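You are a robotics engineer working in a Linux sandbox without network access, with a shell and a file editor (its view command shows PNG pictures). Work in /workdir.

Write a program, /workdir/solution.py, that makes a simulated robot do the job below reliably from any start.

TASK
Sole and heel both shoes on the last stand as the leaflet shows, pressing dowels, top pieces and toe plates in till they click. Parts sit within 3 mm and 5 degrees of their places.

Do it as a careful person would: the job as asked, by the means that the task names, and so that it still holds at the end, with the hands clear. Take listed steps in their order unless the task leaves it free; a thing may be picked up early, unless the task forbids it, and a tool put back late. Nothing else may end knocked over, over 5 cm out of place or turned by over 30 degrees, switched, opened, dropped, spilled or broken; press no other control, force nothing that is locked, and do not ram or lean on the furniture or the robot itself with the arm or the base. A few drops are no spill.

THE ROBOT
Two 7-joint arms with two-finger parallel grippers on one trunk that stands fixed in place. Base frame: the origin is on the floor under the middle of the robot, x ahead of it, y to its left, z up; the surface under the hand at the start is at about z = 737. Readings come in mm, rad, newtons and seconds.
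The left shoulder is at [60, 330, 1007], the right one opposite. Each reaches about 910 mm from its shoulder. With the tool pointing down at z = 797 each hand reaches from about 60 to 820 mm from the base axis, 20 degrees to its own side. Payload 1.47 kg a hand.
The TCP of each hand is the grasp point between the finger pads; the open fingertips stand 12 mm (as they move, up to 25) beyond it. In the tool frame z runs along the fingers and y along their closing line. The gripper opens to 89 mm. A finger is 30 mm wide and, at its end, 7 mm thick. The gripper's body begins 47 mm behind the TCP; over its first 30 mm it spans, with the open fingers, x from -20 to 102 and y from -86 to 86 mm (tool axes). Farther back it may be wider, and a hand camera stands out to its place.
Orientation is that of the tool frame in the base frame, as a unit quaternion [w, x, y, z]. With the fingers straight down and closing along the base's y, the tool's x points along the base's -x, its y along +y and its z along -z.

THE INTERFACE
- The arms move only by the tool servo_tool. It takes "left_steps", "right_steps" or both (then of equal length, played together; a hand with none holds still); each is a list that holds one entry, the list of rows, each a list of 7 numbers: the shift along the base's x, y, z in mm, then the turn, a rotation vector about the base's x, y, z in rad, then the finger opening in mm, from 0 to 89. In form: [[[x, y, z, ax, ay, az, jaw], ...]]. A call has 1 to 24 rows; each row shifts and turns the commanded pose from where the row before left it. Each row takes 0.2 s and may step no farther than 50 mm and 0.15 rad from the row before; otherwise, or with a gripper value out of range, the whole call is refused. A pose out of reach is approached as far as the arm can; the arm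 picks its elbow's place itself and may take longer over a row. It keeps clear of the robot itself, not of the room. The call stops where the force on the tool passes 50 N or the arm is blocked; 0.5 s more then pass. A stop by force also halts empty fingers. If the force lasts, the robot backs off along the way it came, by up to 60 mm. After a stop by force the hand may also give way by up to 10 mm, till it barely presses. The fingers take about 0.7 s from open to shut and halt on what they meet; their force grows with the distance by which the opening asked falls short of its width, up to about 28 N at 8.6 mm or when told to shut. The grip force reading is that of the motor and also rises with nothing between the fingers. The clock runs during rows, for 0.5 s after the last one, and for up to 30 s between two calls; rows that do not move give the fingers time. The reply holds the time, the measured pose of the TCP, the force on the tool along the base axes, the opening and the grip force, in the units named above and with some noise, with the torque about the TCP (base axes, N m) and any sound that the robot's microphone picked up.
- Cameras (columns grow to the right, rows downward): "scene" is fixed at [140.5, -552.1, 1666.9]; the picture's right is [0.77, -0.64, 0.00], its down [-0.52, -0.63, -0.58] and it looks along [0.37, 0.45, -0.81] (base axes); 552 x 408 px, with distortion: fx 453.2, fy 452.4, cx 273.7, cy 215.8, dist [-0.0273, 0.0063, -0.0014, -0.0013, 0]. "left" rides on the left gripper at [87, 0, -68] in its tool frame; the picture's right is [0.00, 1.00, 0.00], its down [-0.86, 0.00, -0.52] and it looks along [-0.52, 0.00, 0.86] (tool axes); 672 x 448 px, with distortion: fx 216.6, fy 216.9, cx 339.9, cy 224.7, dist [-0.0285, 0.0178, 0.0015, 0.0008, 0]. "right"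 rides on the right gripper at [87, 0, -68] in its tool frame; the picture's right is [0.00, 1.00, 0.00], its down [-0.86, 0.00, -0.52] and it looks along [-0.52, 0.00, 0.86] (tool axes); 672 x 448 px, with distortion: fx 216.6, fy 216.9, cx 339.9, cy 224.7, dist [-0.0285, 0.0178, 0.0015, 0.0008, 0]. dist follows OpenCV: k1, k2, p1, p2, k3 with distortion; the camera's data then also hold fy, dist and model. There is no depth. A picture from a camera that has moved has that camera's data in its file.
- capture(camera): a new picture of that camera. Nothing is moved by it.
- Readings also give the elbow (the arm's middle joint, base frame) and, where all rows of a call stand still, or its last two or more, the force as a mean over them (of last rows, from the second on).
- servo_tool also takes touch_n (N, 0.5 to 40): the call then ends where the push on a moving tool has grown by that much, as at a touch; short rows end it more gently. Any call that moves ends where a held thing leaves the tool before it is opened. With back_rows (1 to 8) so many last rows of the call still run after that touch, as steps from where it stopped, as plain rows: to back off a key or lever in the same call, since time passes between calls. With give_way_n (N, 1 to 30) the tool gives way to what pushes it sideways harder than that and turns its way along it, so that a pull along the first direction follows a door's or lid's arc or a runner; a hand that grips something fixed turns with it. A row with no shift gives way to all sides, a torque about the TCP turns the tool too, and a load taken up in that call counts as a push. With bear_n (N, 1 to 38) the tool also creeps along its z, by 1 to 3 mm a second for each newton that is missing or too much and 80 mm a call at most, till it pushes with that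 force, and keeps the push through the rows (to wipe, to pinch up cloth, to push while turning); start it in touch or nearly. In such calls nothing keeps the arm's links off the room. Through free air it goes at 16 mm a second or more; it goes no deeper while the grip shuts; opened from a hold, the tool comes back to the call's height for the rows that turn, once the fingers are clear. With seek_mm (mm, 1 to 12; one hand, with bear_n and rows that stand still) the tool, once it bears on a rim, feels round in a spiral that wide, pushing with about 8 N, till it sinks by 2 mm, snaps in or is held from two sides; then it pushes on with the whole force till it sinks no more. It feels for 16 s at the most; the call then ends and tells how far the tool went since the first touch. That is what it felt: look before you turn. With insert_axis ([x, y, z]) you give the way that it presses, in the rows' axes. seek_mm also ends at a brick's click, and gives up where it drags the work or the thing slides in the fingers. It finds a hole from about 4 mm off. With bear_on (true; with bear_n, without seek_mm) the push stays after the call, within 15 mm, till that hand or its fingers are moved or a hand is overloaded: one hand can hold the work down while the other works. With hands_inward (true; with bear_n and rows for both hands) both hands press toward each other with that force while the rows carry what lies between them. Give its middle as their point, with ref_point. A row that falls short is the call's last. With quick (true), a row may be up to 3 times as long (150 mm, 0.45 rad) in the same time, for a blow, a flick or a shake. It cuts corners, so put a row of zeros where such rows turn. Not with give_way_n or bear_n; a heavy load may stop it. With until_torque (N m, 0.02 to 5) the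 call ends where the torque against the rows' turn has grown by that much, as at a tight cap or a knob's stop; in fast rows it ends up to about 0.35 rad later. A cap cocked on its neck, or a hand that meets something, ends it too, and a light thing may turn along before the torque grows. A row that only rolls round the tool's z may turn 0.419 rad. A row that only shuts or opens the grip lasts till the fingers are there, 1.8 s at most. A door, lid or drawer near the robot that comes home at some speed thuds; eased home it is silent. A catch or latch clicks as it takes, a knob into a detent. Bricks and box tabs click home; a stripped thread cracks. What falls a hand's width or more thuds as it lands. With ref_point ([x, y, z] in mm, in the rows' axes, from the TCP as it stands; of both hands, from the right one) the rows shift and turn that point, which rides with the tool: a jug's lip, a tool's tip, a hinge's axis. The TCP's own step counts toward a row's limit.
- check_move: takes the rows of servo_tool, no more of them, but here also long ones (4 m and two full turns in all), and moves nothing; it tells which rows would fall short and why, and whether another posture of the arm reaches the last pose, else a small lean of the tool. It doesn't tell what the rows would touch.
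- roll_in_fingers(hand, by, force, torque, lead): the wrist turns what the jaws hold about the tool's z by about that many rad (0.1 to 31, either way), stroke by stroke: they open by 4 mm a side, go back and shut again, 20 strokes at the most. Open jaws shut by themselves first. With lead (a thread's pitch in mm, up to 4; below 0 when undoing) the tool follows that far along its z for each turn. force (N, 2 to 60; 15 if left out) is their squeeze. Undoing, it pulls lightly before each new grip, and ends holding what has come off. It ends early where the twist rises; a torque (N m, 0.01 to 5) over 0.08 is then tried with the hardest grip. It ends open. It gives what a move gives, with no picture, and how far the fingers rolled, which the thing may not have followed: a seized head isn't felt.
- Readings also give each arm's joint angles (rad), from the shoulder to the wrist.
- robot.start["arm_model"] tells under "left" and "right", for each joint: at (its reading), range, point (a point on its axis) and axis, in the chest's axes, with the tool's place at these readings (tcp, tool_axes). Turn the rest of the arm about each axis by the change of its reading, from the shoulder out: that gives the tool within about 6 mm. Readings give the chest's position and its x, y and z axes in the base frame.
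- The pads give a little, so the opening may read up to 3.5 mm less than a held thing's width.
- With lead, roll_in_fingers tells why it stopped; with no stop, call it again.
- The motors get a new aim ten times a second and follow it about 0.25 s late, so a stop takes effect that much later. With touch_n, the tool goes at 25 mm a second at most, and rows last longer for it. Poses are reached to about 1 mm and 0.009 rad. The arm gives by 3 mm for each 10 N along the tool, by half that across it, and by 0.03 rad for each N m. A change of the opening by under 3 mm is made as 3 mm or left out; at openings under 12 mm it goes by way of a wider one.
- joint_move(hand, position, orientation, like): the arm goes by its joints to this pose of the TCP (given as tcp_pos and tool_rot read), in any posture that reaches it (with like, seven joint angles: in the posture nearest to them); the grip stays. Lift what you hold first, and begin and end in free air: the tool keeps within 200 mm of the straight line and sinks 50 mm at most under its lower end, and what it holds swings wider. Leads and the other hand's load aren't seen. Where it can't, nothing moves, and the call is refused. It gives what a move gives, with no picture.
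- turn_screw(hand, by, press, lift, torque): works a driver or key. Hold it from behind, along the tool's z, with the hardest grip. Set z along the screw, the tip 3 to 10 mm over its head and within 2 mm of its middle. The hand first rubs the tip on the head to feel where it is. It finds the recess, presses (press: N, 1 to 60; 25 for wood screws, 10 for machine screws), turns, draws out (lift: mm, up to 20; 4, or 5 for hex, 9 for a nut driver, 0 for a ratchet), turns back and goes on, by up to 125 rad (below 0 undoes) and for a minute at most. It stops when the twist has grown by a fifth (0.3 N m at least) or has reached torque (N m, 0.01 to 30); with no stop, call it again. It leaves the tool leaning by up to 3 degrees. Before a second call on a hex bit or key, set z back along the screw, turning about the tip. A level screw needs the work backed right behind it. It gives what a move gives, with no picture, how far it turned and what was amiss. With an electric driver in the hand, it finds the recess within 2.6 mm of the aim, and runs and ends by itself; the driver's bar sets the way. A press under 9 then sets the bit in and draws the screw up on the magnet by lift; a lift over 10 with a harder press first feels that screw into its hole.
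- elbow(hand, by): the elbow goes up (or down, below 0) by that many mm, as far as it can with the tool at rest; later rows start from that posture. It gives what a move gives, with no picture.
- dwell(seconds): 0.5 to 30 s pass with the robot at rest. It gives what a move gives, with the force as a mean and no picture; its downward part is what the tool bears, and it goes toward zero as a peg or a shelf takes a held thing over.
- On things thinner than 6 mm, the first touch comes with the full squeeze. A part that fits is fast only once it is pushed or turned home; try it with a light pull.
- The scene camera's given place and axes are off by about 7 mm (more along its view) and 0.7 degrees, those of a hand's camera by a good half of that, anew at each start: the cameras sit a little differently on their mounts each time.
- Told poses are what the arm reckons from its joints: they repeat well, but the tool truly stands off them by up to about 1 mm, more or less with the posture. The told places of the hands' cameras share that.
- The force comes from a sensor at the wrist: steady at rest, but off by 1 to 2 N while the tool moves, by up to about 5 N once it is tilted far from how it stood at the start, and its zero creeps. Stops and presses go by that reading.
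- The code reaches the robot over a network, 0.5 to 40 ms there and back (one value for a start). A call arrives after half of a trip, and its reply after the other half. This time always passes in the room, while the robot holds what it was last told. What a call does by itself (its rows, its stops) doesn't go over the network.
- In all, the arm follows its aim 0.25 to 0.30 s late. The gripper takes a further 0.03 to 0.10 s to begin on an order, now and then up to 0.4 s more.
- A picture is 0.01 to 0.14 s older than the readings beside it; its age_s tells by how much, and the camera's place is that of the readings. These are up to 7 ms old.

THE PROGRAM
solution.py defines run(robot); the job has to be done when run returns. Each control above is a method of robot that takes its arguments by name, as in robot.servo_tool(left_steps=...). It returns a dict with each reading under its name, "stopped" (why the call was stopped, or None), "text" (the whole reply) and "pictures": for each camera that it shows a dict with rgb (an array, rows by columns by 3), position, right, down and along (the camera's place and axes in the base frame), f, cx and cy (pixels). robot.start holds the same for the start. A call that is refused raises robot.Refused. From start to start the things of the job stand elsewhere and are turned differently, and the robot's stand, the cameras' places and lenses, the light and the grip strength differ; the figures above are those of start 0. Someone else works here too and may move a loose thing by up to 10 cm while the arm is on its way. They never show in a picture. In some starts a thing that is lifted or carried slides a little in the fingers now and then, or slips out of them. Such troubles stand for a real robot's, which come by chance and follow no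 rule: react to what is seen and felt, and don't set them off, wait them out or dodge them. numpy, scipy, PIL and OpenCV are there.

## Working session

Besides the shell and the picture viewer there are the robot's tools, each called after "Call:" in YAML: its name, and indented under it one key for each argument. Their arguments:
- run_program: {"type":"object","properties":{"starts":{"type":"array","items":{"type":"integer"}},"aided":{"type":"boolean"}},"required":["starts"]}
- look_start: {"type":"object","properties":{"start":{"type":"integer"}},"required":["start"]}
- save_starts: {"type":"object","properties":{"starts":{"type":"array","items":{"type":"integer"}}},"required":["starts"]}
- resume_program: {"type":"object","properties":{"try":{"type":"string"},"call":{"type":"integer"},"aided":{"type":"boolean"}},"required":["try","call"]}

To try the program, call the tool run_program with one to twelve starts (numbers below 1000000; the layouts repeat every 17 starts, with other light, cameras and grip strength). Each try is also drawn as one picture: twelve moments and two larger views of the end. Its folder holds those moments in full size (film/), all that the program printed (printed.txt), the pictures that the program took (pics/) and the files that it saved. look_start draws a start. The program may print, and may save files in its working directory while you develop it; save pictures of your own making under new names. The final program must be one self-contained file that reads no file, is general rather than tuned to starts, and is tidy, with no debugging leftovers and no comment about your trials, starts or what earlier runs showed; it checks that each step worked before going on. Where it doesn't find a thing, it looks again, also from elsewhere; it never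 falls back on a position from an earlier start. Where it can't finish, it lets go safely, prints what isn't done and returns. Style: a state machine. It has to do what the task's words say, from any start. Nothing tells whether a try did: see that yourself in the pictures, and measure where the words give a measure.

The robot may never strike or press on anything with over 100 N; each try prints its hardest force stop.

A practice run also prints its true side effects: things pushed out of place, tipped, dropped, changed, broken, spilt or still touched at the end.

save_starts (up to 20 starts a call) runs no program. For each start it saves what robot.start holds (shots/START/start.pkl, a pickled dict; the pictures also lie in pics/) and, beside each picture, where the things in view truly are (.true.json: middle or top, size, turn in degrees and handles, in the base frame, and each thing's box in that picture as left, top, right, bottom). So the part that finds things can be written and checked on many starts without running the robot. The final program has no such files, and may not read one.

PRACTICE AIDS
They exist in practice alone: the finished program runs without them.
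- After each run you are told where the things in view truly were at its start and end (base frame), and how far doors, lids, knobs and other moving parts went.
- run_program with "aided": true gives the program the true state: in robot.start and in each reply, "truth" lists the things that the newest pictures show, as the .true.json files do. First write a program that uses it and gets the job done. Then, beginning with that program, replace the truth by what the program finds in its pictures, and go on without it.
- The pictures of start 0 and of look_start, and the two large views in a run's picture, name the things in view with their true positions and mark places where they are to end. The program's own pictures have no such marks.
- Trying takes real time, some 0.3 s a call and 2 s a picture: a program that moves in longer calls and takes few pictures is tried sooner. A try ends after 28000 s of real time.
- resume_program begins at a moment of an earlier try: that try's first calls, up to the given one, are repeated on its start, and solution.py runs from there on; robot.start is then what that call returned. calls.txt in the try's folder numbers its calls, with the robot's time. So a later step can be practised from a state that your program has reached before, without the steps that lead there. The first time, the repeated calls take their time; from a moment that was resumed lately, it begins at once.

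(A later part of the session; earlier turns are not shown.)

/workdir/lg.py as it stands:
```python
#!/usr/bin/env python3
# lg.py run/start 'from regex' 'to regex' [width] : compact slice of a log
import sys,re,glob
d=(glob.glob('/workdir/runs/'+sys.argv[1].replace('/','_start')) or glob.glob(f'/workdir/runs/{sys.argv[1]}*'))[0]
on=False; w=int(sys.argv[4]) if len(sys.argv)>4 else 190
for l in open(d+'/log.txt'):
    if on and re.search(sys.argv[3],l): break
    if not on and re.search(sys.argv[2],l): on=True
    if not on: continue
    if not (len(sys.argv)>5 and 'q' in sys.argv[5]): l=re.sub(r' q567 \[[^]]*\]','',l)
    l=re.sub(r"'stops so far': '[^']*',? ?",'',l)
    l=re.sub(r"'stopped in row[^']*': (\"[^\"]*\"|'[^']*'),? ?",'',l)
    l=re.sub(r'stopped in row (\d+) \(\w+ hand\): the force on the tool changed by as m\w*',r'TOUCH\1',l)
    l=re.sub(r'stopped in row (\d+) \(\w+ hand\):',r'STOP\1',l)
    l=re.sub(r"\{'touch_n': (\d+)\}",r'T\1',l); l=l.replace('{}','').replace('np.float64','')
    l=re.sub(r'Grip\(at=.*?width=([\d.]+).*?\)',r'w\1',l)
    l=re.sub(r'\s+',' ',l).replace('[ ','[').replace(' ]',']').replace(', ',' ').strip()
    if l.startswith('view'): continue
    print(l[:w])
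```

```bash
cd /workdir && ./lg.py 038/12 '== plan \[7\].*call 5[3-9]' 'call 6[3-9]' 170 | grep -v "^==\|TRUTH\|locate" | sed -n 1,64p
```

```text
plan right cost 137 w8.0 (False 0 -8 0) pick [559.31 -91.78 902.15] yaw 118.7 tilt 168.1 put [522.07 -74.69 904.77] yaw 26.2 tilt 172.0
>>> HOLD r 137 8 (0 0 -8 0) via set down
#547 t1710 r 21 [118.47 -36.14 7.52] j14 -> [622.4 -116.4 962.0] F [0.3 -0.1 -0.2] o 13.7 g 0.1 E-19/63/522
#548 t1712 r elbow {'hand': 'right' 'by': 19.40278058370677} -> [622.3 -116.0 962.2] F [0.2 0.0 -0.1] o 13.7 g 0.1 E-14/47/522
fit dowel v[101] q0.64 s1.00 [548.64 -65.36 878.47] yaw -163.8 tilt 88.1 d [-1.12 -0.87 -0.49] [-0.08 -0.03 -0.46]
#550 t1714 r 7 [-66.78 19.42 -38.67] j14 -> [555.9 -96.4 923.5] F [0.3 -0.3 -0.3] o 13.7 g 0.0 E-9/34/455
fit dowel v[101 102] q0.64 s1.00 [548.91 -64.38 879.74] yaw -151.5 tilt 90.3 d [0.27 0.99 1.27] [2.27 0.39 0.35]
#552 t1715 r 6 [2.8 3.92 -21.7] j14 T5 -> [558.4 -93.6 905.3] F [0.4 -0.5 0.5] o 13.7 g 0.0 E-10/41/451 TOUCH6
#553 t1717 r 5 [0. 0. 0.] j0 -> [558.4 -93.5 905.4] F [0.3 0.1 -0.3] o 0.0 g 23.2 E-10/41/452
>>> Setback: the grip has missed
#554 t1718 r 2 [0. 0. 0.] j14 -> [558.4 -93.5 905.4] F [0.4 0.1 -0.2] o 14.0 g 0.1 E-10/41/452
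#555 t1720 r 4 [0. 0. 24.3] j14 -> [558.6 -93.1 930.3] F [0.4 -0.1 -0.4] o 14.0 g 0.0 E-9/34/460
#556 t1721 r 3 [6.44 2.04 29.46] j89 -> [564.4 -91.0 958.8] F [0.7 0.1 -0.2] o 88.8 g 0.2 E-15/48/527
#558 t1726 r 19 [-51.73 -11.15 -10.84] j89 -> [512.2 -101.4 948.6] F [0.3 -0.2 -0.4] o 88.8 g 0.0 E3/15/368
>>> FOUND [165. 59. 16.] t96/90 err [1. 0. 1.]
plan right cost 147 w8.0 (False 180 32 0) pick [546.35 -53.01 905.2] yaw 121.9 tilt 153.9 put [426.11 -77.21 891.27] yaw 116.2 tilt 122.0
>>> HOLD r 147 8 (0 180 32 0)
#560 t1760 r 19 [96.2 63.6 19.79] j21 -> [608.6 -37.4 967.7] F [0.7 -0.2 0.0] o 20.4 g 0.1 E-22/43/608
fit dowel v[105] q0.63 s0.81 [549.52 -66.86 878.63] yaw -19.6 tilt 83.7 d [-0.47 -1.9 -0.24] [-0.17 -0.09 -0.79]
#562 t1762 r 7 [-65.42 -7.92 -42.79] j21 -> [542.6 -45.8 925.4] F [1.3 0.1 -0.4] o 20.4 g 0.0 E-19/58/544
fit dowel v[105 106] q0.67 s1.00 [549.63 -63.4 881.81] yaw -34.5 tilt 80.6 d [0.11 3.46 3.19] [3.07 0.85 -0.98]
#564 t1764 r 6 [3.87 -7.09 -16.44] j21 T5 -> [547.5 -52.6 908.8] F [0.7 -0.1 -0.2] o 20.4 g 0.1 E-19/59/537
#565 t1765 r 3 [-0.48 -0.06 -0.02] j21 T5 -> [546.5 -52.5 909.4] F [1.0 0.0 -0.2] o 20.4 g 0.0 E-19/60/537
#566 t1766 r 3 [0.12 -0.12 -0.38] j21 T5 -> [546.5 -52.6 907.9] F [1.0 -0.2 -0.1] o 20.4 g 0.0 E-19/59/536
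#567 t1767 r 3 [0.12 -0.06 0.52] j21 T5 -> [547.1 -53.1 909.2] F [0.9 -0.1 -0.1] o 20.4 g 0.0 E-19/59/537
#568 t1769 r 3 [-0.24 0.24 -0.26] j21 T5 -> [545.9 -52.9 908.4] F [1.0 0.0 -0.2] o 20.4 g 0.0 E-19/60/536
#569 t1771 r 5 [0. 0. 0.] j0 -> [546.3 -52.5 909.6] F [1.1 -0.2 2.4] o 0.0 g 21.8 E-19/60/536
>>> Setback: the grip has missed
#570 t1772 r 4 [0. 0. 0.] j21 -> [546.1 -52.3 908.1] F [0.9 0.0 -0.2] o 20.7 g 0.1 E-19/59/536
#571 t1774 r 4 [0. 0. 24.3] j21 -> [546.1 -52.8 933.0] F [1.0 0.0 -0.3] o 20.7 g 0.0 E-19/57/543
#572 t1776 r 8 [-4.33 -44.2 25.43] j89 -> [543.0 -97.8 958.1] F [0.0 0.2 -0.4] o 88.8 g 0.0 E-6/23/455
#574 t1779 r 13 [-29.93 -3.46 -10.13] j89 -> [512.2 -100.5 948.6] F [-0.1 -0.3 -0.3] o 88.8 g 0.0 E4/19/368
>>> FOUND [169. 61. 15.] t90/90 err [1. 0. -0.]
plan right cost 104 w39.99837531536872 (False 0 0 0) pick [553.62 -62.61 899.38] yaw 28.8 tilt 180.0 put [541.68 -69.51 903.12] yaw 26.2 tilt 165.4
>>> HOLD r 104 40 (0 0 0 0) via set down
#576 t1811 r 6 [28.45 -31.98 5.78] j53 -> [540.8 -132.6 954.5] F [0.4 -0.1 -0.1] o 52.9 g 0.1 E-10/37/483
fit dowel v[109] q0.81 s0.64 [552.88 -62.65 876.71] yaw 27.7 tilt 90.2 d [-0.74 -0.04 -0.99] [-0.16 -0.08 -0.84]
#578 t1813 r 7 [12.02 70.07 -36.11] j53 -> [553.2 -62.6 918.4] F [0.4 -0.2 -0.2] o 52.9 g 0.1 E-18/61/511
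fit dowel v[109 110] q0.77 s0.82 [553.68 -63.02 877.63] yaw 27.6 tilt 90.3 d [0.8 -0.37 0.92] [-0.52 0.75 -0.04]
fit dowel v[109 110] q0.77 s0.82 [553.67 -63.02 877.64] yaw 27.8 tilt 90.0 d [-0.01 0. 0.01] [-1. 1.88 -0.12]
#580 t1815 r 6 [1.63 0.09 -19.11] j53 T5 -> [554.1 -62.0 901.1] F [0.3 -0.3 0.5] o 52.9 g 0.1 E-19/65/519 TOUCH6
#581 t1817 r 5 [0. 0. 0.] j0 -> [554.7 -61.8 903.0] F [-0.8 -1.0 4.2] o 39.5 g 27.5 E-19/65/518
#582 t1819 r 5 [0.6 0.2 31.9] j0 -> [555.3 -61.6 932.9] F [0.4 -0.1 -0.3] o 39.5 g 27.9 E-19/60/529
#583 t1820 r 4 [-14.36 -8.27 1.86] j0 -> [540.6 -70.3 934.4] F [0.2 -0.6 -0.3] o 39.5 g 27.6 E-7/28/433
#584 t1821 r 4 [0.2 0.26 -9.78] j0 T4 -> [540.6 -70.2 924.9] F [0.3 -0.4 0.0] o 39.5 g 27.5 E-8/32/433
#585 t1823 r 3 [0.2 0.2 -0.08] j0 T4 -> [540.8 -69.9 925.1] F [0.3 -0.7 -0.2] o 39.5 g 26.9 E-8/32/433
#586 t1826 r 19 [0. 0. -28.] j0 T4 -> [541.2 -69.7 905.3] F [0.1 -0.4 0.3] o 39.5 g 27.3 E-9/38/428 TOUCH17
#587 t1830 r 12 [0. 0. 0.] j53 -> [541.2 -69.7 905.5] F [0.4 -0.4 -0.3] o 52.4 g 0.1 E-9/37/426
#588 t1831 r 4 [0. 0. 22.] j53 -> [540.6 -69.8 927.4] F [0.3 -0.5 -0.3] o 52.4 g 0.1 E-7/30/432
#589 t1834 r 7 [-25.49 -25.71 27.05] j89 -> [515.2 -95.3 953.9] F [0.3 -0.5 -0.4] o 88.5 g 0.0 E4/16/386
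#591 t1836 r 11 [-9.83 14.68 -0.01] j89 -> [505.5 -80.7 954.3] F [0.3 -0.5 -0.3] o 88.5 g 0.2 E5/23/381
>>> FOUND [161. 57. 15.] t90/90 err [-0. -1. 0.]
plan right cost 89 w39.99838480876264 (False 0 0 0) pick [545.89 -66.98 900.09] yaw 26.4 tilt 180.0 put [541.6 -69.54 903.1] yaw 26.2 tilt 164.9
>>> HOLD r 89 40 (0 0 0 0) via set down
#593 t1868 r 7 [24.55 -55.56 0.79] j53 -> [530.3 -136.7 954.9] F [0.8 -0.1 -0.7] o 52.4 g 0.1 E-10/39/474
fit dowel v[113] q0.72 s0.94 [544.71 -66.91 877.84] yaw -152.9 tilt 90.1 d [-1.12 0.1 -0.57] [0.06 0.02 0.8]
#595 t1870 r 7 [14.49 69.78 -35.38] j53 -> [544.5 -66.6 919.2] F [0.5 -0.1 -0.5] o 52.4 g 0.0 E-20/71/502
fit dowel v[113 114] q0.74 s0.82 [545.3 -67.09 877.98] yaw -152.0 tilt 89.0 d [0.59 -0.18 0.13] [-0.94 -0.59 -0.17]
fit dowel v[113 114] q0.77 s0.78 [545.63 -67.14 878.36] yaw -154.8 tilt 90.0 d [0.33 -0.05 0.38] [0.99 -1.92 -1.77]
#597 t1872 r 6 [0.31 -0.76 -19.31] j53 T5 -> [544.8 -67.9 901.0] F [0.1 0.1 0.5] o 52.4 g 0.1 E-19/70/487
#598 t1874 r 3 [0.07 0.25 -0.59] j53 T5 -> [545.0 -67.4 901.1] F [-0.1 -0.5 3.2] o 52.9 g 0.8 E-19/70/485
#599 t1875 r 3 [-0.05 -0.05 -0.65] j53 T5 -> [545.0 -67.5 901.1] F [-0.2 -0.6 3.5] o 52.9 g 0.7 E-19/70/485
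#600 t1876 r 3 [-0.05 0.01 -0.65] j53 T5 -> [545.0 -67.9 900.6] F [-0.9 -1.5 5.0] o 52.9 g 0.5 E-19/69/486
#601 t1877 r 3 [-0.05 0.25 -0.35] j53 T5 -> [545.2 -68.2 900.8] F [-0.8 -1.8 5.0] o 53.2 g 1.2 E-19/70/485
```

```bash
cd /workdir && ls && wc -l src/* && cat build.py ed.py
```

```text
ba.py
build.py
bx.py
c1.py
crop.py
cz.py
dbg.py
dr.py
ds.py
dv.py
e1.py
ed.py
ex1.py
ex2.py
ex3.py
fk.py
geo.py
h1.py
h2.py
h3.pkl
h3.py
h4.py
lg.py
lib0.py
m0.py
m1.py
m1b.py
m2.py
m3.py
mc.out
mc.py
mont.py
off.py
parts.pkl
pics
runs
shoe11.pkl
shoe6.pkl
shots
show.py
sm.py
solution.py
src
src_v1
src_v2
src_v3
src_v4
src_v5
stands.pkl
start0
t1.py
t10.py
t11.py
t12.py
t13.py
t14.py
t15.py
t16.py
t17.py
t18.py
t19.py
t2.py
t20.py
t21.py
t22.py
t23.py
t3.py
t30.py
t31.py
t32.py
t33.py
t34.py
t35.py
t36.py
t37.py
t38.py
t39.py
t4.py
t40.py
t41.py
t42.py
t43.py
t44.py
t45.py
t46.py
t47.py
t48.py
t49.py
t5.py
t50.py
t6.py
t7.py
t8.py
t9.py
tr.py
v
x1.py
x2.py
x3.py
x4.py
x5.py
x6.py
x7.py
x8.py
x9.py
z.py
   117 src/a_geometry.py
   281 src/b_shapes.py
   440 src/c_vision.py
   256 src/d_arm.py
   392 src/e_bench.py
   599 src/f_job.py
  2085 total
"""build.py clean | build.py "dict(...)" [run call] [extra.py]"""
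import sys,glob,pickle,base64
src=''.join(open(f).read() for f in sorted(glob.glob('/workdir/src/*.py')))
if sys.argv[1]!='clean':
    cfg=eval(sys.argv[1]); rest=sys.argv[2:]; extra=''
    if rest and rest[-1].endswith('.py'): extra=open(rest.pop()).read()
    if rest:
        S=pickle.load(open(glob.glob(f'/workdir/runs/{rest[0]}*/snaps.pkl')[0],'rb')); cfg['call']=int(rest[1]); import tr; cfg['models']=tr.start(0)['arm_model']; cfg['snap']=base64.b64encode(S[cfg['call']]).decode()
    src+=f'\nCONFIG={cfg!r}\n'+open('/workdir/dbg.py').read()+extra
if sys.argv[1]=='clean': src=''.join(l for l in src.splitlines(True) if not l.rstrip().endswith('# DEBUG'))
compile(src,'solution.py','exec'); open('/workdir/solution.py','w').write(src); print(len(src.splitlines()),'lines')
def _p(p): return {'a':'src/a_geometry.py','b':'src/b_shapes.py','c':'src/c_vision.py','d':'src/d_arm.py','e':'src/e_bench.py','f':'src/f_job.py'}.get(p,p)
def sub(p,a,b,new):
    p=_p(p); s=open(p).read(); i=s.index(a); j=s.index(b,i+1) if b else len(s); open(p,'w').write(s[:i]+new+s[j:])
def rep(p,a,b):
    p=_p(p); s=open(p).read(); assert s.count(a)==1,(a,s.count(a)); open(p,'w').write(s.replace(a,b))
```

```bash
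cd /workdir && cat src/f_job.py | head -520
```

```text
# ---------------------------------------------------------------- the job

# A step of the leaflet on one shoe: the part's place in the shoe's axes, how far it slides along
# its z to get there, and whether it has to click.
Step = namedtuple("Step", "side shape place entry clicks")

# Where to look for a missing part: a point in the stand's axes, and the camera's lean from there.
SEARCH_ROUND = [
    ((130, 90, -115), (0, 1.2)), ((130, -90, -115), (0, -1.2)), ((60, 450, -115), (0, 0)),
    ((60, -450, -115), (0, 0)), ((300, 130, -115), (0, 0)), ((260, -200, -115), (0, 0)),
    ((-40, 200, -115), (0, 0)), ((-40, -200, -115), (0, 0)), ((270, 420, -115), (0, 0)),
    ((220, -450, -115), (0, 0)), ((-40, 0, -115), (-0.4, 0)), ((210, 0, -115), (0.7, 0)),
    ((100, 0, 12), (0, 0)), ((130, 280, -110), (0, 0)), ((110, -280, -110), (0, 0))]
MOST_SETBACKS = 9                         # in any one step


def leaflet_steps():
    """Every step, on both shoes before the next; the shoes take turns to be first."""

    def stages(side):
        toe = frame(TOE_HOLE[0], MIRROR[side] * TOE_HOLE[1], RISE + 9)
        return [[Step(side, SHANK, frame(87, 0, rise(87), pitch=-SLOPE), 3.5, False)],
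                [Step(side, CORKS[side], frame(z=RISE), 4.0, False)],
                [Step(side, DOWEL, frame(x, 0, 7), 13.0, True) for x in DOWEL_HOLES],
                [Step(side, SOLES[side], frame(z=5), 27.0, False)],
                [Step(side, DARK_LIFT, frame(z=11), 22.0, False)],
                [Step(side, PALE_LIFT, frame(z=17), 16.0, False)],
                [Step(side, DARK_LIFT, frame(z=23), 10.0, False)],
                [Step(side, TOP_PIECE, frame(z=32), 4.5, True)],
                [Step(side, TOE_PLATE, toe, 12.0, True)]]

    steps = []
    for number, (right, left) in enumerate(zip(stages("right"), stages("left"))):
        steps += left + right if number % 2 else right + left
    return steps


class Job:
    """The state machine: each state is a method that returns the next state."""

    def __init__(self, robot):
        self.link = Link(robot)
        self.arms = {side: Arm(self.link, side) for side in ("left", "right")}
        self.steps = leaflet_steps()
        self.bench = self.arm = self.hold = None
        self.errand = None                # what is to be done with the part once it is gripped
        self.held = None                  # the pose of the part in the tool's axes
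        self.place = None                 # where it is to be inserted, in the shoe's axes
        self.target = None                # the same in the base frame, as last seen
        self.failures = []                # the hold of each setback in this step
        self.visited = []                 # the eye points from which its part has been looked for
        self.unsurveyed = []              # the sides of the bench that have to be looked over
        self.wary = False                 # whether the last way was barred
        self.presses = 0

    def run(self, state):
        while state:
            try:
                state = state()
            except Setback as setback:
                print("Setback:", setback)
                state = self.recover

    # -- helpers

    @property
    def step(self):
        return self.steps[0]

    @property
    def part(self):
        return self.hold.part

    @property
    def shoe(self):
        return shoe_on(self.arm.stand, self.step.side)

    @property
    def normal(self):
        return (self.shoe @ self.step.place)[:3, 2]

    @property
    def entry(self):
        """The pose down to which the part is brought in the fingers."""
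        return self.shoe @ self.step.place @ frame(z=min(self.step.entry, 7) - 1)

    @property
    def soled(self):
        return any(part.shape is SOLES[self.step.side] for part in self.bench.fitted)

    def loose(self, shape):
        return [part for part in self.bench.loose if part.shape is shape]

    def missing(self):
        """The shapes of which fewer are known than needed."""
        needed = [step.shape for step in self.steps]
        return [shape for shape in dict.fromkeys(needed) if len(self.loose(shape)) < needed.count(shape)]

    def holding(self):
        """Whether the part is in the fingers; in a makeshift grip it may have turned to a narrower side."""
        if self.held is None:
            return False
        grip = self.hold.grip
        return (grip.width - 5.5 if grip.at else 3) < self.arm.opening < grip.width + 3.5

    def times_failed(self, hold):
        return sum((other.arm, other.grip[:3], other.manner[:2]) == (hold.arm, hold.grip[:3], hold.manner[:2])
                   for other in self.failures if other)

    def travel(self, goal, arm=None, step=32.0):
        arm = arm or self.arm
        carrying = arm is self.arm and self.held is not None
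        load = apply(self.held, self.part.shape.cloud[::3]) if carrying else None
        obstacles = self.bench.obstacles(self.part if carrying else None)
        for _ in range(3):
            arm.aim = arm.tool
            poses, tight = route(arm, goal, obstacles, load)
            if tight: print("tight")  # DEBUG
            stopped = arm.move(poses, step, rest=1, **({"touch_n": 10} if tight or self.wary else {}))
            push = arm.reading("contact_force")
            self.wary = bool(stopped) or norm(push) > 8
            if norm(push) > 8:
                arm.move([shifted(arm.tool, 15 * unit(push))])
                raise Setback("the hand has met something")
            if step > 30:
                arm.raise_elbow()
            if stopped and "fell short" not in stopped:
                raise Setback(stopped)
            if arm.miss(goal) < 8:
                return
        rest = self.rest_pose(arm)
        arm.move([arm.within_reach(shifted(arm.tool, max(rest[2, 3] - arm.tool[2, 3], 0) * UP))], touch_n=6)
        if clearance(arm, arm.tool, arm.jaw, obstacles, load) > 70:
            arm.unwind(rest)
        raise Setback("the arm does not get there")

    def rest_pose(self, arm):
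        return frame(*arm.shoulder[:2] + [310, -110 * MIRROR[arm.side]], self.bench.level + 290) @ DOWN

    def park(self, arm):
        self.travel(self.rest_pose(arm), arm)

    def use(self, arm):
        if self.arm not in (None, arm):
            self.park(self.arm)
        self.arm = arm
        if abs(arm.joints[[0, 2]]).max() > 110:
            self.park(arm)
            arm.unwind(self.rest_pose(arm))

    def look(self):
        return self.arm.look(self.bench.fixtures())

    def scan(self, point, distance, direction=UP):
        """Two views of a point from either side of a direction, or none where the arm can't."""
        arm = self.arm
        aside = unit(np.cross(UP, point - arm.shoulder + 1e4 * direction))
        tools = [viewpoint(arm, point, point + distance * unit(direction + way * aside),
                           self.bench.obstacles()) for way in (-0.25, 0.25)]
        if any(tool is None for tool in tools):
            return []
        arm.jaw, views = WIDE_OPEN, []
        for tool in sorted(tools, key=lambda t: norm(t[:3, 3] - arm.tool[:3, 3])):
            self.travel(tool)
            views.append(self.look())
        return views

    def next_lookout(self):
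        """The point and the eye of the next look for the step's part: leads first, then a round."""
        bench, shape = self.bench, self.step.shape
        known = [part for part in bench.loose + bench.fitted if part.shape is shape]
        leads = ((lead.point, lead.point + lead.distance * open_side(lead.point, bench.fixtures()))
                 for lead in bench.leads if lead.shape is shape
                 and all(norm(lead.point - part.centre) > 25 for part in known))
        rounds = (apply(bench.stand, [point, point + distance * unit(np.r_[lean, 1.0])])
                  for distance in (230, 300) for point, lean in SEARCH_ROUND)
        for point, eye in itertools.chain(leads, rounds):
            if all(norm(eye - other) > 45 for other in self.visited):
                return point, eye
        return None

    def errands(self, part):
        """What may be done with a part, the shortest detour first: its cost, its kind and the ways."""
        shape, entry, arms, obstacles = part.shape, self.entry, self.arms.values(), self.bench.obstacles(part)
        takes = takes_by(shape.grips, arms, part)
        if self.step.entry <= 4 and shape.apart(part.pose, self.shoe @ self.step.place) < 3.5:
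            raised = ways_to_hold(takes, Part(shape, entry), obstacles, [entry])
            yield 0, "press", (hold._replace(part=part) for hold in raised)
        yield 0, "insert", ways_to_hold(takes, part, obstacles, [entry])
        if shape is not DOWEL:
            rolled = takes_by(shape.grips, arms, part, (-7, -4, 4, 7))
            yield 40, "insert", ways_to_hold(rolled, part, obstacles, [entry])
        if shape not in SOLES.values():
            ball, heel = self.shoe @ frame(160, 0, RISE + 5 * self.soled), self.shoe @ frame(16, 0, 32)
            stops = stopovers(arms, part, obstacles, entry, [ball, heel] if shape is TOE_PLATE else [ball])
            takes += takes_by(END_GRIPS.get(shape, []), arms, part)
            yield 120, "set down", ways_to_hold(takes, part, obstacles, stops)
            if shape is TOE_PLATE:
                askew = [entry @ frame(yaw=yaw) for yaw in range(45, 360, 45)]
                yield 180, "insert", ways_to_hold(takes, part, obstacles, askew)
            takes = list(makeshift_takes(arms, part, obstacles))
            yield 180, "set down", ways_to_hold(takes, part, obstacles, stops)
            rest = min(shape.rests, key=lambda pitch: tilt_of(part.pose @ frame(pitch=-pitch)))
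            stops = [shifted(shape.lying(ball, yaw, rest), 4 * UP) for yaw in range(0, 360, 45)]
            yield 280, "set down", ways_to_hold(takes, part, obstacles, stops)
        if isinstance(shape, Sheet):
            yield 280, "slide", ways_to_slide(arms, part, obstacles, entry)

    def seen_shoe(self, view, pose):
        """The shoe's pose as a view shows it, in which the part is at the given pose."""
        side, soled = self.step.side, self.soled
        view.hide([apply(pose, self.part.shape.cloud)])
        mark, offset = (SOLES[side], frame(z=5)) if soled else (SHOES[side], frame())
        seen = surest(fit(mark, [view], self.shoe @ offset @ frame(yaw=yaw), [1, 1, 0.6, 0.2, 0.2, 1 if soled else 0.3], 3)
                      for yaw in ((0, -1.5, 1.5) if soled else (0,)))
        return seen.pose @ inverse(offset) if seen.quality > 0.75 and seen.seen > 0.2 else self.shoe

    def lose_part(self):
        """Forget where the part is, and look for it first where it may have fallen."""
        bench, part = self.bench, self.part
        if self.held is not None:
            part.pose, self.held = self.arm.tool @ self.held, None
        high, low = np.r_[part.centre[:2], bench.stand[2, 3] + 15], np.r_[part.centre[:2], bench.level + 12]
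        leads = [Lead(part.shape, low, 200), Lead(part.shape, low, 290)]
        if part.centre[2] > high[2] - 30 and bench.fixtures().distance(high[None]) < 60:
            leads.insert(0, Lead(part.shape, high, 170))
        bench.loose.remove(part)
        bench.leads, self.visited = leads + bench.leads, []

    def let_go(self):
        self.part.pose, self.held = self.arm.tool @ self.held, None
        self.arm.let_go(self.hold.opening)
        self.arm.draw_back(self.hold.grip.bite + 16)

    def lay_down(self, pose):
        """Bring the part over a pose, lower it till it touches, and let it go."""
        arm, goal = self.arm, pose @ inverse(self.held)
        self.travel(arm.within_reach(shifted(goal, 30 * UP)))
        arm.settle(shifted(goal, 20 * UP), touch_n=4)
        arm.move([shifted(goal, -8 * UP)], step=1.5, touch_n=4)
        self.let_go()

    # -- states

    def find_stand(self):
        """Find the shoes in the hand cameras' pictures; where they don't show, look from elsewhere."""
        sightings = []
        for arm in self.arms.values():
            if self.failures:
                shift = [220 + 25 * len(self.failures), 130 * MIRROR[arm.side], 80]
                arm.move(arm.sweep(arm.tool, shifted(DOWN, arm.shoulder + shift)), rest=1)
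            view = arm.look()
            plane = frame(550, 0, arm.shoulder[2] - 140)
            sightings += [fit(STAND, [view], guess, [20, 20, 15, 0.7, 0.7, 8], 14)
                          for guess in sheet_guesses(STAND, view, plane, 330, np.arange(0, 360, 6), 2)]
        best = surest(sightings)
        if best is None or best.quality < 0.65:
            raise Setback("the shoes are not in sight")
        self.bench = Bench(frame(*best.pose[:3, 3], yaw_of(best.pose)))
        for arm in self.arms.values():
            arm.room = self.bench.fixtures()
        self.arm = self.arms["right"]
        return self.calibrate

    def calibrate(self):
        """Look at the shoes from four sides and touch one, to learn how the camera truly sits."""
        arm = next(arm for arm in self.arms.values() if arm.stand is None)
        self.use(arm)
        stand, sightings = self.bench.stand, []
        bearing = np.degrees(np.arctan2(*(stand[:3, 3] - arm.shoulder)[1::-1]))
        arm.jaw = WIDE_OPEN
        for x, y, twist, pitch in ((20, 80, 100, 0), (160, 60, 0, -25), (90, 0, -100, -20), (20, -10, 0, 0)):
            point = apply(shoe_on(stand, arm.side), (x, MIRROR[arm.side] * y, 0))
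            tool = frame(yaw=bearing + MIRROR[arm.side] * twist, pitch=pitch) @ DOWN
            self.travel(arm.within_reach(shifted(tool, point - apply(tool, (10, 0, 125)))))
            view = arm.look()
            seen = fit(STAND, [view], stand, [15, 15, 15, 1, 1, 3], 16)
            seen = fit(STAND, [view], seen.pose, [15, 15, 15, 1, 1, 3], 5)
            if seen.quality > 0.7:
                sightings.append((view, find_edges(view, STAND, seen.pose, 2)))
        if len(sightings) < 3:
            raise Setback("the shoes are not seen well enough")
        arm.fix, stand = calibrate(sightings, arm.fix, stand, None)
        self.bench.stand = stand
        arm.jaw = 0.0
        touch = frame(*apply(shoe_on(stand, arm.side), (15, 0, tip_reach(0))), bearing) @ DOWN
        self.travel(shifted(touch, 9 * UP))
        touched = arm.move([shifted(touch, -8 * UP)], step=1.2, touch_n=3)
        felt = arm.tool[2, 3] - tip_reach(0)
        arm.draw_back(40)
        if not touched:
            raise Setback("the shoe is not felt where it is seen")
        arm.fix, arm.stand = calibrate(sightings, arm.fix, stand, felt)
        self.bench.stand = arm.stand
        self.unsurveyed.append(arm.side)
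        return self.find

    def survey(self):
        """Find the leaflet, the mat and the parts on one side of the bench."""
        side, bench = self.unsurveyed.pop(), self.bench
        self.use(self.arms[side])
        point = apply(bench.stand, (120, -MIRROR[side] * 290, RAIL_HEIGHT - SHOE_HEIGHT))
        views = self.scan(point, 310)
        if views:
            bench.note_leaflet(views)
            bench.note_parts({shape for shape, _ in mat_places(side)} - {DOWEL}, views, point, 330)
            bench.note_mat(side)
            bench.note_parts([DOWEL, TOE_PLATE], views, point, 330)
        return self.find

    def find(self):
        if self.unsurveyed:
            return self.survey
        if any(arm.stand is None for arm in self.arms.values()):
            return self.calibrate
        if self.step.shape in self.missing() and self.next_lookout():
            return self.search
        return self.plan if self.loose(self.step.shape) else self.give_up

    def search(self):
        point, eye = self.next_lookout()
        self.visited.append(eye)
        self.use(min(self.arms.values(), key=lambda arm: norm(eye - arm.shoulder)))
        views = self.scan(point, norm(eye - point), unit(eye - point))
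        if views:
            self.bench.note_parts(self.missing(), views, point, 200, strayed=True)
        return self.find

    def plan(self):
        """Choose a part, where to bring it and how to hold it."""
        shape, bench = self.step.shape, self.bench
        parts = self.loose(shape)
        parts = [part for part in parts if part.centre[2] > bench.level + 80] or parts
        best, self.hold = np.inf, None
        for part in parts:
            for detour, errand, holds in self.errands(part):
                for hold in holds if detour < best else []:
                    cost = detour + hold.cost + 40 * self.times_failed(hold)
                    if cost < best:
                        best, self.hold, self.errand = cost, hold, errand
                if best < detour + 110:
                    break
        if self.hold is None:
            for part in parts:
                bench.loose.remove(part)
                bench.leads.insert(0, Lead(shape, part.centre, 150))
            raise Setback(f"there is no way to take the {shape.name}")
        self.part.pose = self.hold.pick
        self.place = self.step.place @ inverse(self.entry) @ self.hold.put
        self.use(self.hold.arm)
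        return self.approach

    def approach(self):
        """Look at the part from beside its grip and from just over it."""
        arm, hold, part = self.arm, self.hold, self.part
        obstacles, beside = self.bench.obstacles(part), lookout(hold, self.bench.obstacles())
        if beside is None:
            views = self.scan(part.centre, 170, open_side(part.centre, obstacles)) or [self.look()]
        else:
            arm.jaw = hold.opening
            self.travel(beside)
            views = [arm.look(obstacles)]
        seen = fit(part.shape, views, part.pose, [5, 5, 2, 1, 1, 8], 5)
        if seen.quality > 0.6:
            arm.jaw = hold.opening
            self.travel(arm.within_reach(seen.pose @ hold.tool @ frame(z=-hold.grip.bite - 14)), step=14)
            seen = fit_resting(part.shape, views + [arm.look(obstacles)], seen.pose, 3)
        if seen.quality <= 0.6:
            self.lose_part()
            raise Setback(f"the {part.shape.name} is not where it was")
        part.pose = seen.pose
        if angle_between(seen.pose[:3, 2], hold.pick[:3, 2]) > 20:
            self.hold = None
            raise Setback(f"the {part.shape.name} does not lie as it seemed to")
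        self.hold, self.target, self.presses = hold._replace(pick=seen.pose), self.shoe @ self.place, 0
        return {"slide": self.slide, "press": self.inspect}.get(self.errand, self.grasp)

    def grasp(self):
        arm, hold = self.arm, self.hold
        if arm.settle(hold.pick @ hold.tool, touch_n=5) and arm.miss(hold.pick @ hold.tool) > 0.6 * hold.grip.bite:
            arm.draw_back(10)
            raise Setback("the fingers do not get round the part")
        self.held = inverse(arm.tool) @ hold.pick
        self.held[1, 3] = inverse(hold.tool)[1, 3]
        arm.grip(hold.grip.width if hold.grip.at else 0)
        if self.holding():
            arm.move(way_to_lift(arm, self.part, self.bench), step=8)
        if not self.holding():
            raise Setback("the grip has missed")
        return self.carry

    def slide(self):
        """Push the part along the bench with shut fingers; its mat may be dragged along."""
        arm, hold, part, bench = self.arm, self.hold, self.part, self.bench
        way = (part.shape.centre(hold.put) - part.centre) * [1, 1, 0]
        arm.grip(0)
        if arm.move([hold.pick @ hold.tool], step=2, touch_n=3):
            arm.draw_back(1)
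        arm.move([shifted(arm.aim, way)], step=3, touch_n=10)
        arm.draw_back(20)
        part.pose = shifted(part.pose, way)
        for side, mat in bench.mats.items():
            if norm(mat[:3, 3] - part.centre) < 220 + part.shape.radius:
                bench.loose = [other for other in bench.loose
                               if other is part or abs(apply(inverse(mat), other.centre)).max() > 165]
                self.unsurveyed.append(side)
        return self.start_afresh

    def carry(self):
        if self.errand != "insert":
            return self.set_down
        over = shifted(self.shoe @ self.place, (self.step.entry + 16) * self.normal)
        self.travel(self.arm.within_reach(over @ inverse(self.held)))
        return self.align

    def set_down(self):
        self.lay_down(self.hold.put)
        return self.start_afresh

    def start_afresh(self):
        self.lose_part()
        self.hold = None
        return self.recover

    def align(self):
        """See how the part sits in the fingers and where its place is, in one picture."""
        arm, shape = self.arm, self.part.shape
        view = self.look()
        if not self.holding():
            raise Setback(f"the {shape.name} has left the fingers")
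        if shape is not DOWEL:
            pose, axes = arm.tool @ self.held, arm.tool[:3, :3]
            firm = fit(shape, [view], pose, [0.15, 0.05, 0.15, 0.2, 0.2, 0.6], 1.5, axes)
            slid = surest(fit(shape, [view], shifted(pose, axes @ shift), [4, 0.3, 1.5, 1, 6, 3], 7, axes)
                          for shift in ((0, 0, 0), (0, 0, 3), (-5, 0, 2), (5, 0, 2)))
            seen = firm if firm.quality > slid.quality - 0.12 else slid
            if seen is slid: print("slid", shape.centre(slid.pose) - shape.centre(pose), turn_vector(slid.pose @ inverse(pose)))  # DEBUG
            if seen.quality < 0.5:
                raise Setback(f"the {shape.name} sits badly in the fingers")
            self.held = inverse(arm.tool) @ seen.pose
        self.target = self.seen_shoe(view, arm.tool @ self.held) @ self.place
        return self.insert

    def insert(self):
        """Lower the part into its place; feel round for the hole where it stays on the rim."""
        arm, step, normal = self.arm, self.step, self.normal
        goal = self.target @ inverse(self.held)
        pegged, enough = step.entry > 4, 7.3 if step.shape is DOWEL else 3.0

        def short():
            return (arm.tool - goal)[:3, 3] @ normal

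        def stuck():
            return pegged and short() > enough and self.holding()

        self.link.clicks = 0
        arm.settle(shifted(goal, (step.entry + 2.5) * normal), touch_n=6)
        arm.move([shifted(goal, (step.entry - 5) * normal)], step=1, touch_n=4)
        for _ in range(2):
            if stuck():
                arm.move([shifted(goal, -3 * normal)], step=2, touch_n=8)
        if stuck() and short() < step.entry - 2 and step.shape is TOE_PLATE:
            goal = self.shoe @ self.place @ inverse(self.held)    # the pin draws the sole's toe along
            arm.move([shifted(goal, (short() + 1) * normal), shifted(goal, -3 * normal)], step=1, touch_n=8)
            print("drawn", round(short(), 1))  # DEBUG
        if stuck() and short() < step.entry - 2:
            print("wiggle", round(short(), 1))  # DEBUG
            arm.bear(11)
            arm.bear(1)
        if stuck() and short() > step.entry - 6:
            print("seek", round(short(), 1))  # DEBUG
            arm.move([], rest=3, bear_n=10, seek_mm=5 if short() > step.entry - 2 else 2, insert_axis=(-normal).tolist())
            arm.bear(1)
        print("short", self.part.shape.name, round(short(), 1))  # DEBUG
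        if not self.holding() or short() > (0.75 * step.entry if pegged else step.entry + 4):
            arm.draw_back(step.entry + 10)
            raise Setback(f"the {step.shape.name} does not go in")
        return self.release

    def release(self):
        part = self.part
        self.let_go()
        if part.shape is not DOWEL:
            return self.inspect
        if self.hold.grip is not DOWEL.grips[0]:
            part.pose = self.target
            holds = ways_to_hold(takes_by(DOWEL.grips[:1], [self.arm], part), part, self.bench.fixtures(), [part.pose])
            self.hold = min(holds, key=lambda hold: hold.cost, default=self.hold)
            self.target = DOWEL.twin_near(self.target, self.hold.put)
        return self.press

    def inspect(self):
        """See where the part has come to lie; one that lies far off is taken up again."""
        part, shape = self.part, self.part.shape
        if shape is TOE_PLATE:
            views = self.scan(part.centre, 150) or [self.look()]
            seen = surest(fit(shape, views, self.target @ frame(z=1, yaw=yaw), [2, 2, 2, 0.3, 0.3, 10], 4)
                          for yaw in (0, -15, 15))
        else:
            views = [self.look()]
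            seen = fit(shape, views, self.target, [3, 3, 2, 0.3, 0.3, 4], 5)
        self.target = shape.twin_near(self.seen_shoe(views[-1], seen.pose) @ self.step.place, seen.pose)
        print("seen", round(seen.quality, 2), shape.centre(seen.pose) - shape.centre(self.target), turn_vector(seen.pose @ inverse(self.target)))  # DEBUG
        if seen.quality < (0.78 - 0.04 * len(self.failures) if shape is TOE_PLATE else 0.5) and not self.link.clicks:
            self.lose_part()
            raise Setback(f"the {shape.name} is not in its place")
        part.pose = seen.pose
        askew = abs(yaw_of(inverse(self.target) @ seen.pose))
        if shape is TOE_PLATE and askew > 2.0 + 0.3 * len(self.failures):
            self.hold = None
            raise Setback(f"the {shape.name} sits askew")
        return self.press

    def press(self):
        """Press the part home with the fingertips, and feel how high it stands."""
        arm, part, hold, clicks = self.arm, self.part, self.hold, self.step.clicks
        spread = 0.0 if clicks else max(hold.grip.width - 18, 0)
        home = self.target @ tool_on(part.shape, hold.grip._replace(width=spread, bite=0.1), hold.manner._replace(roll=0))

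        def height():
```

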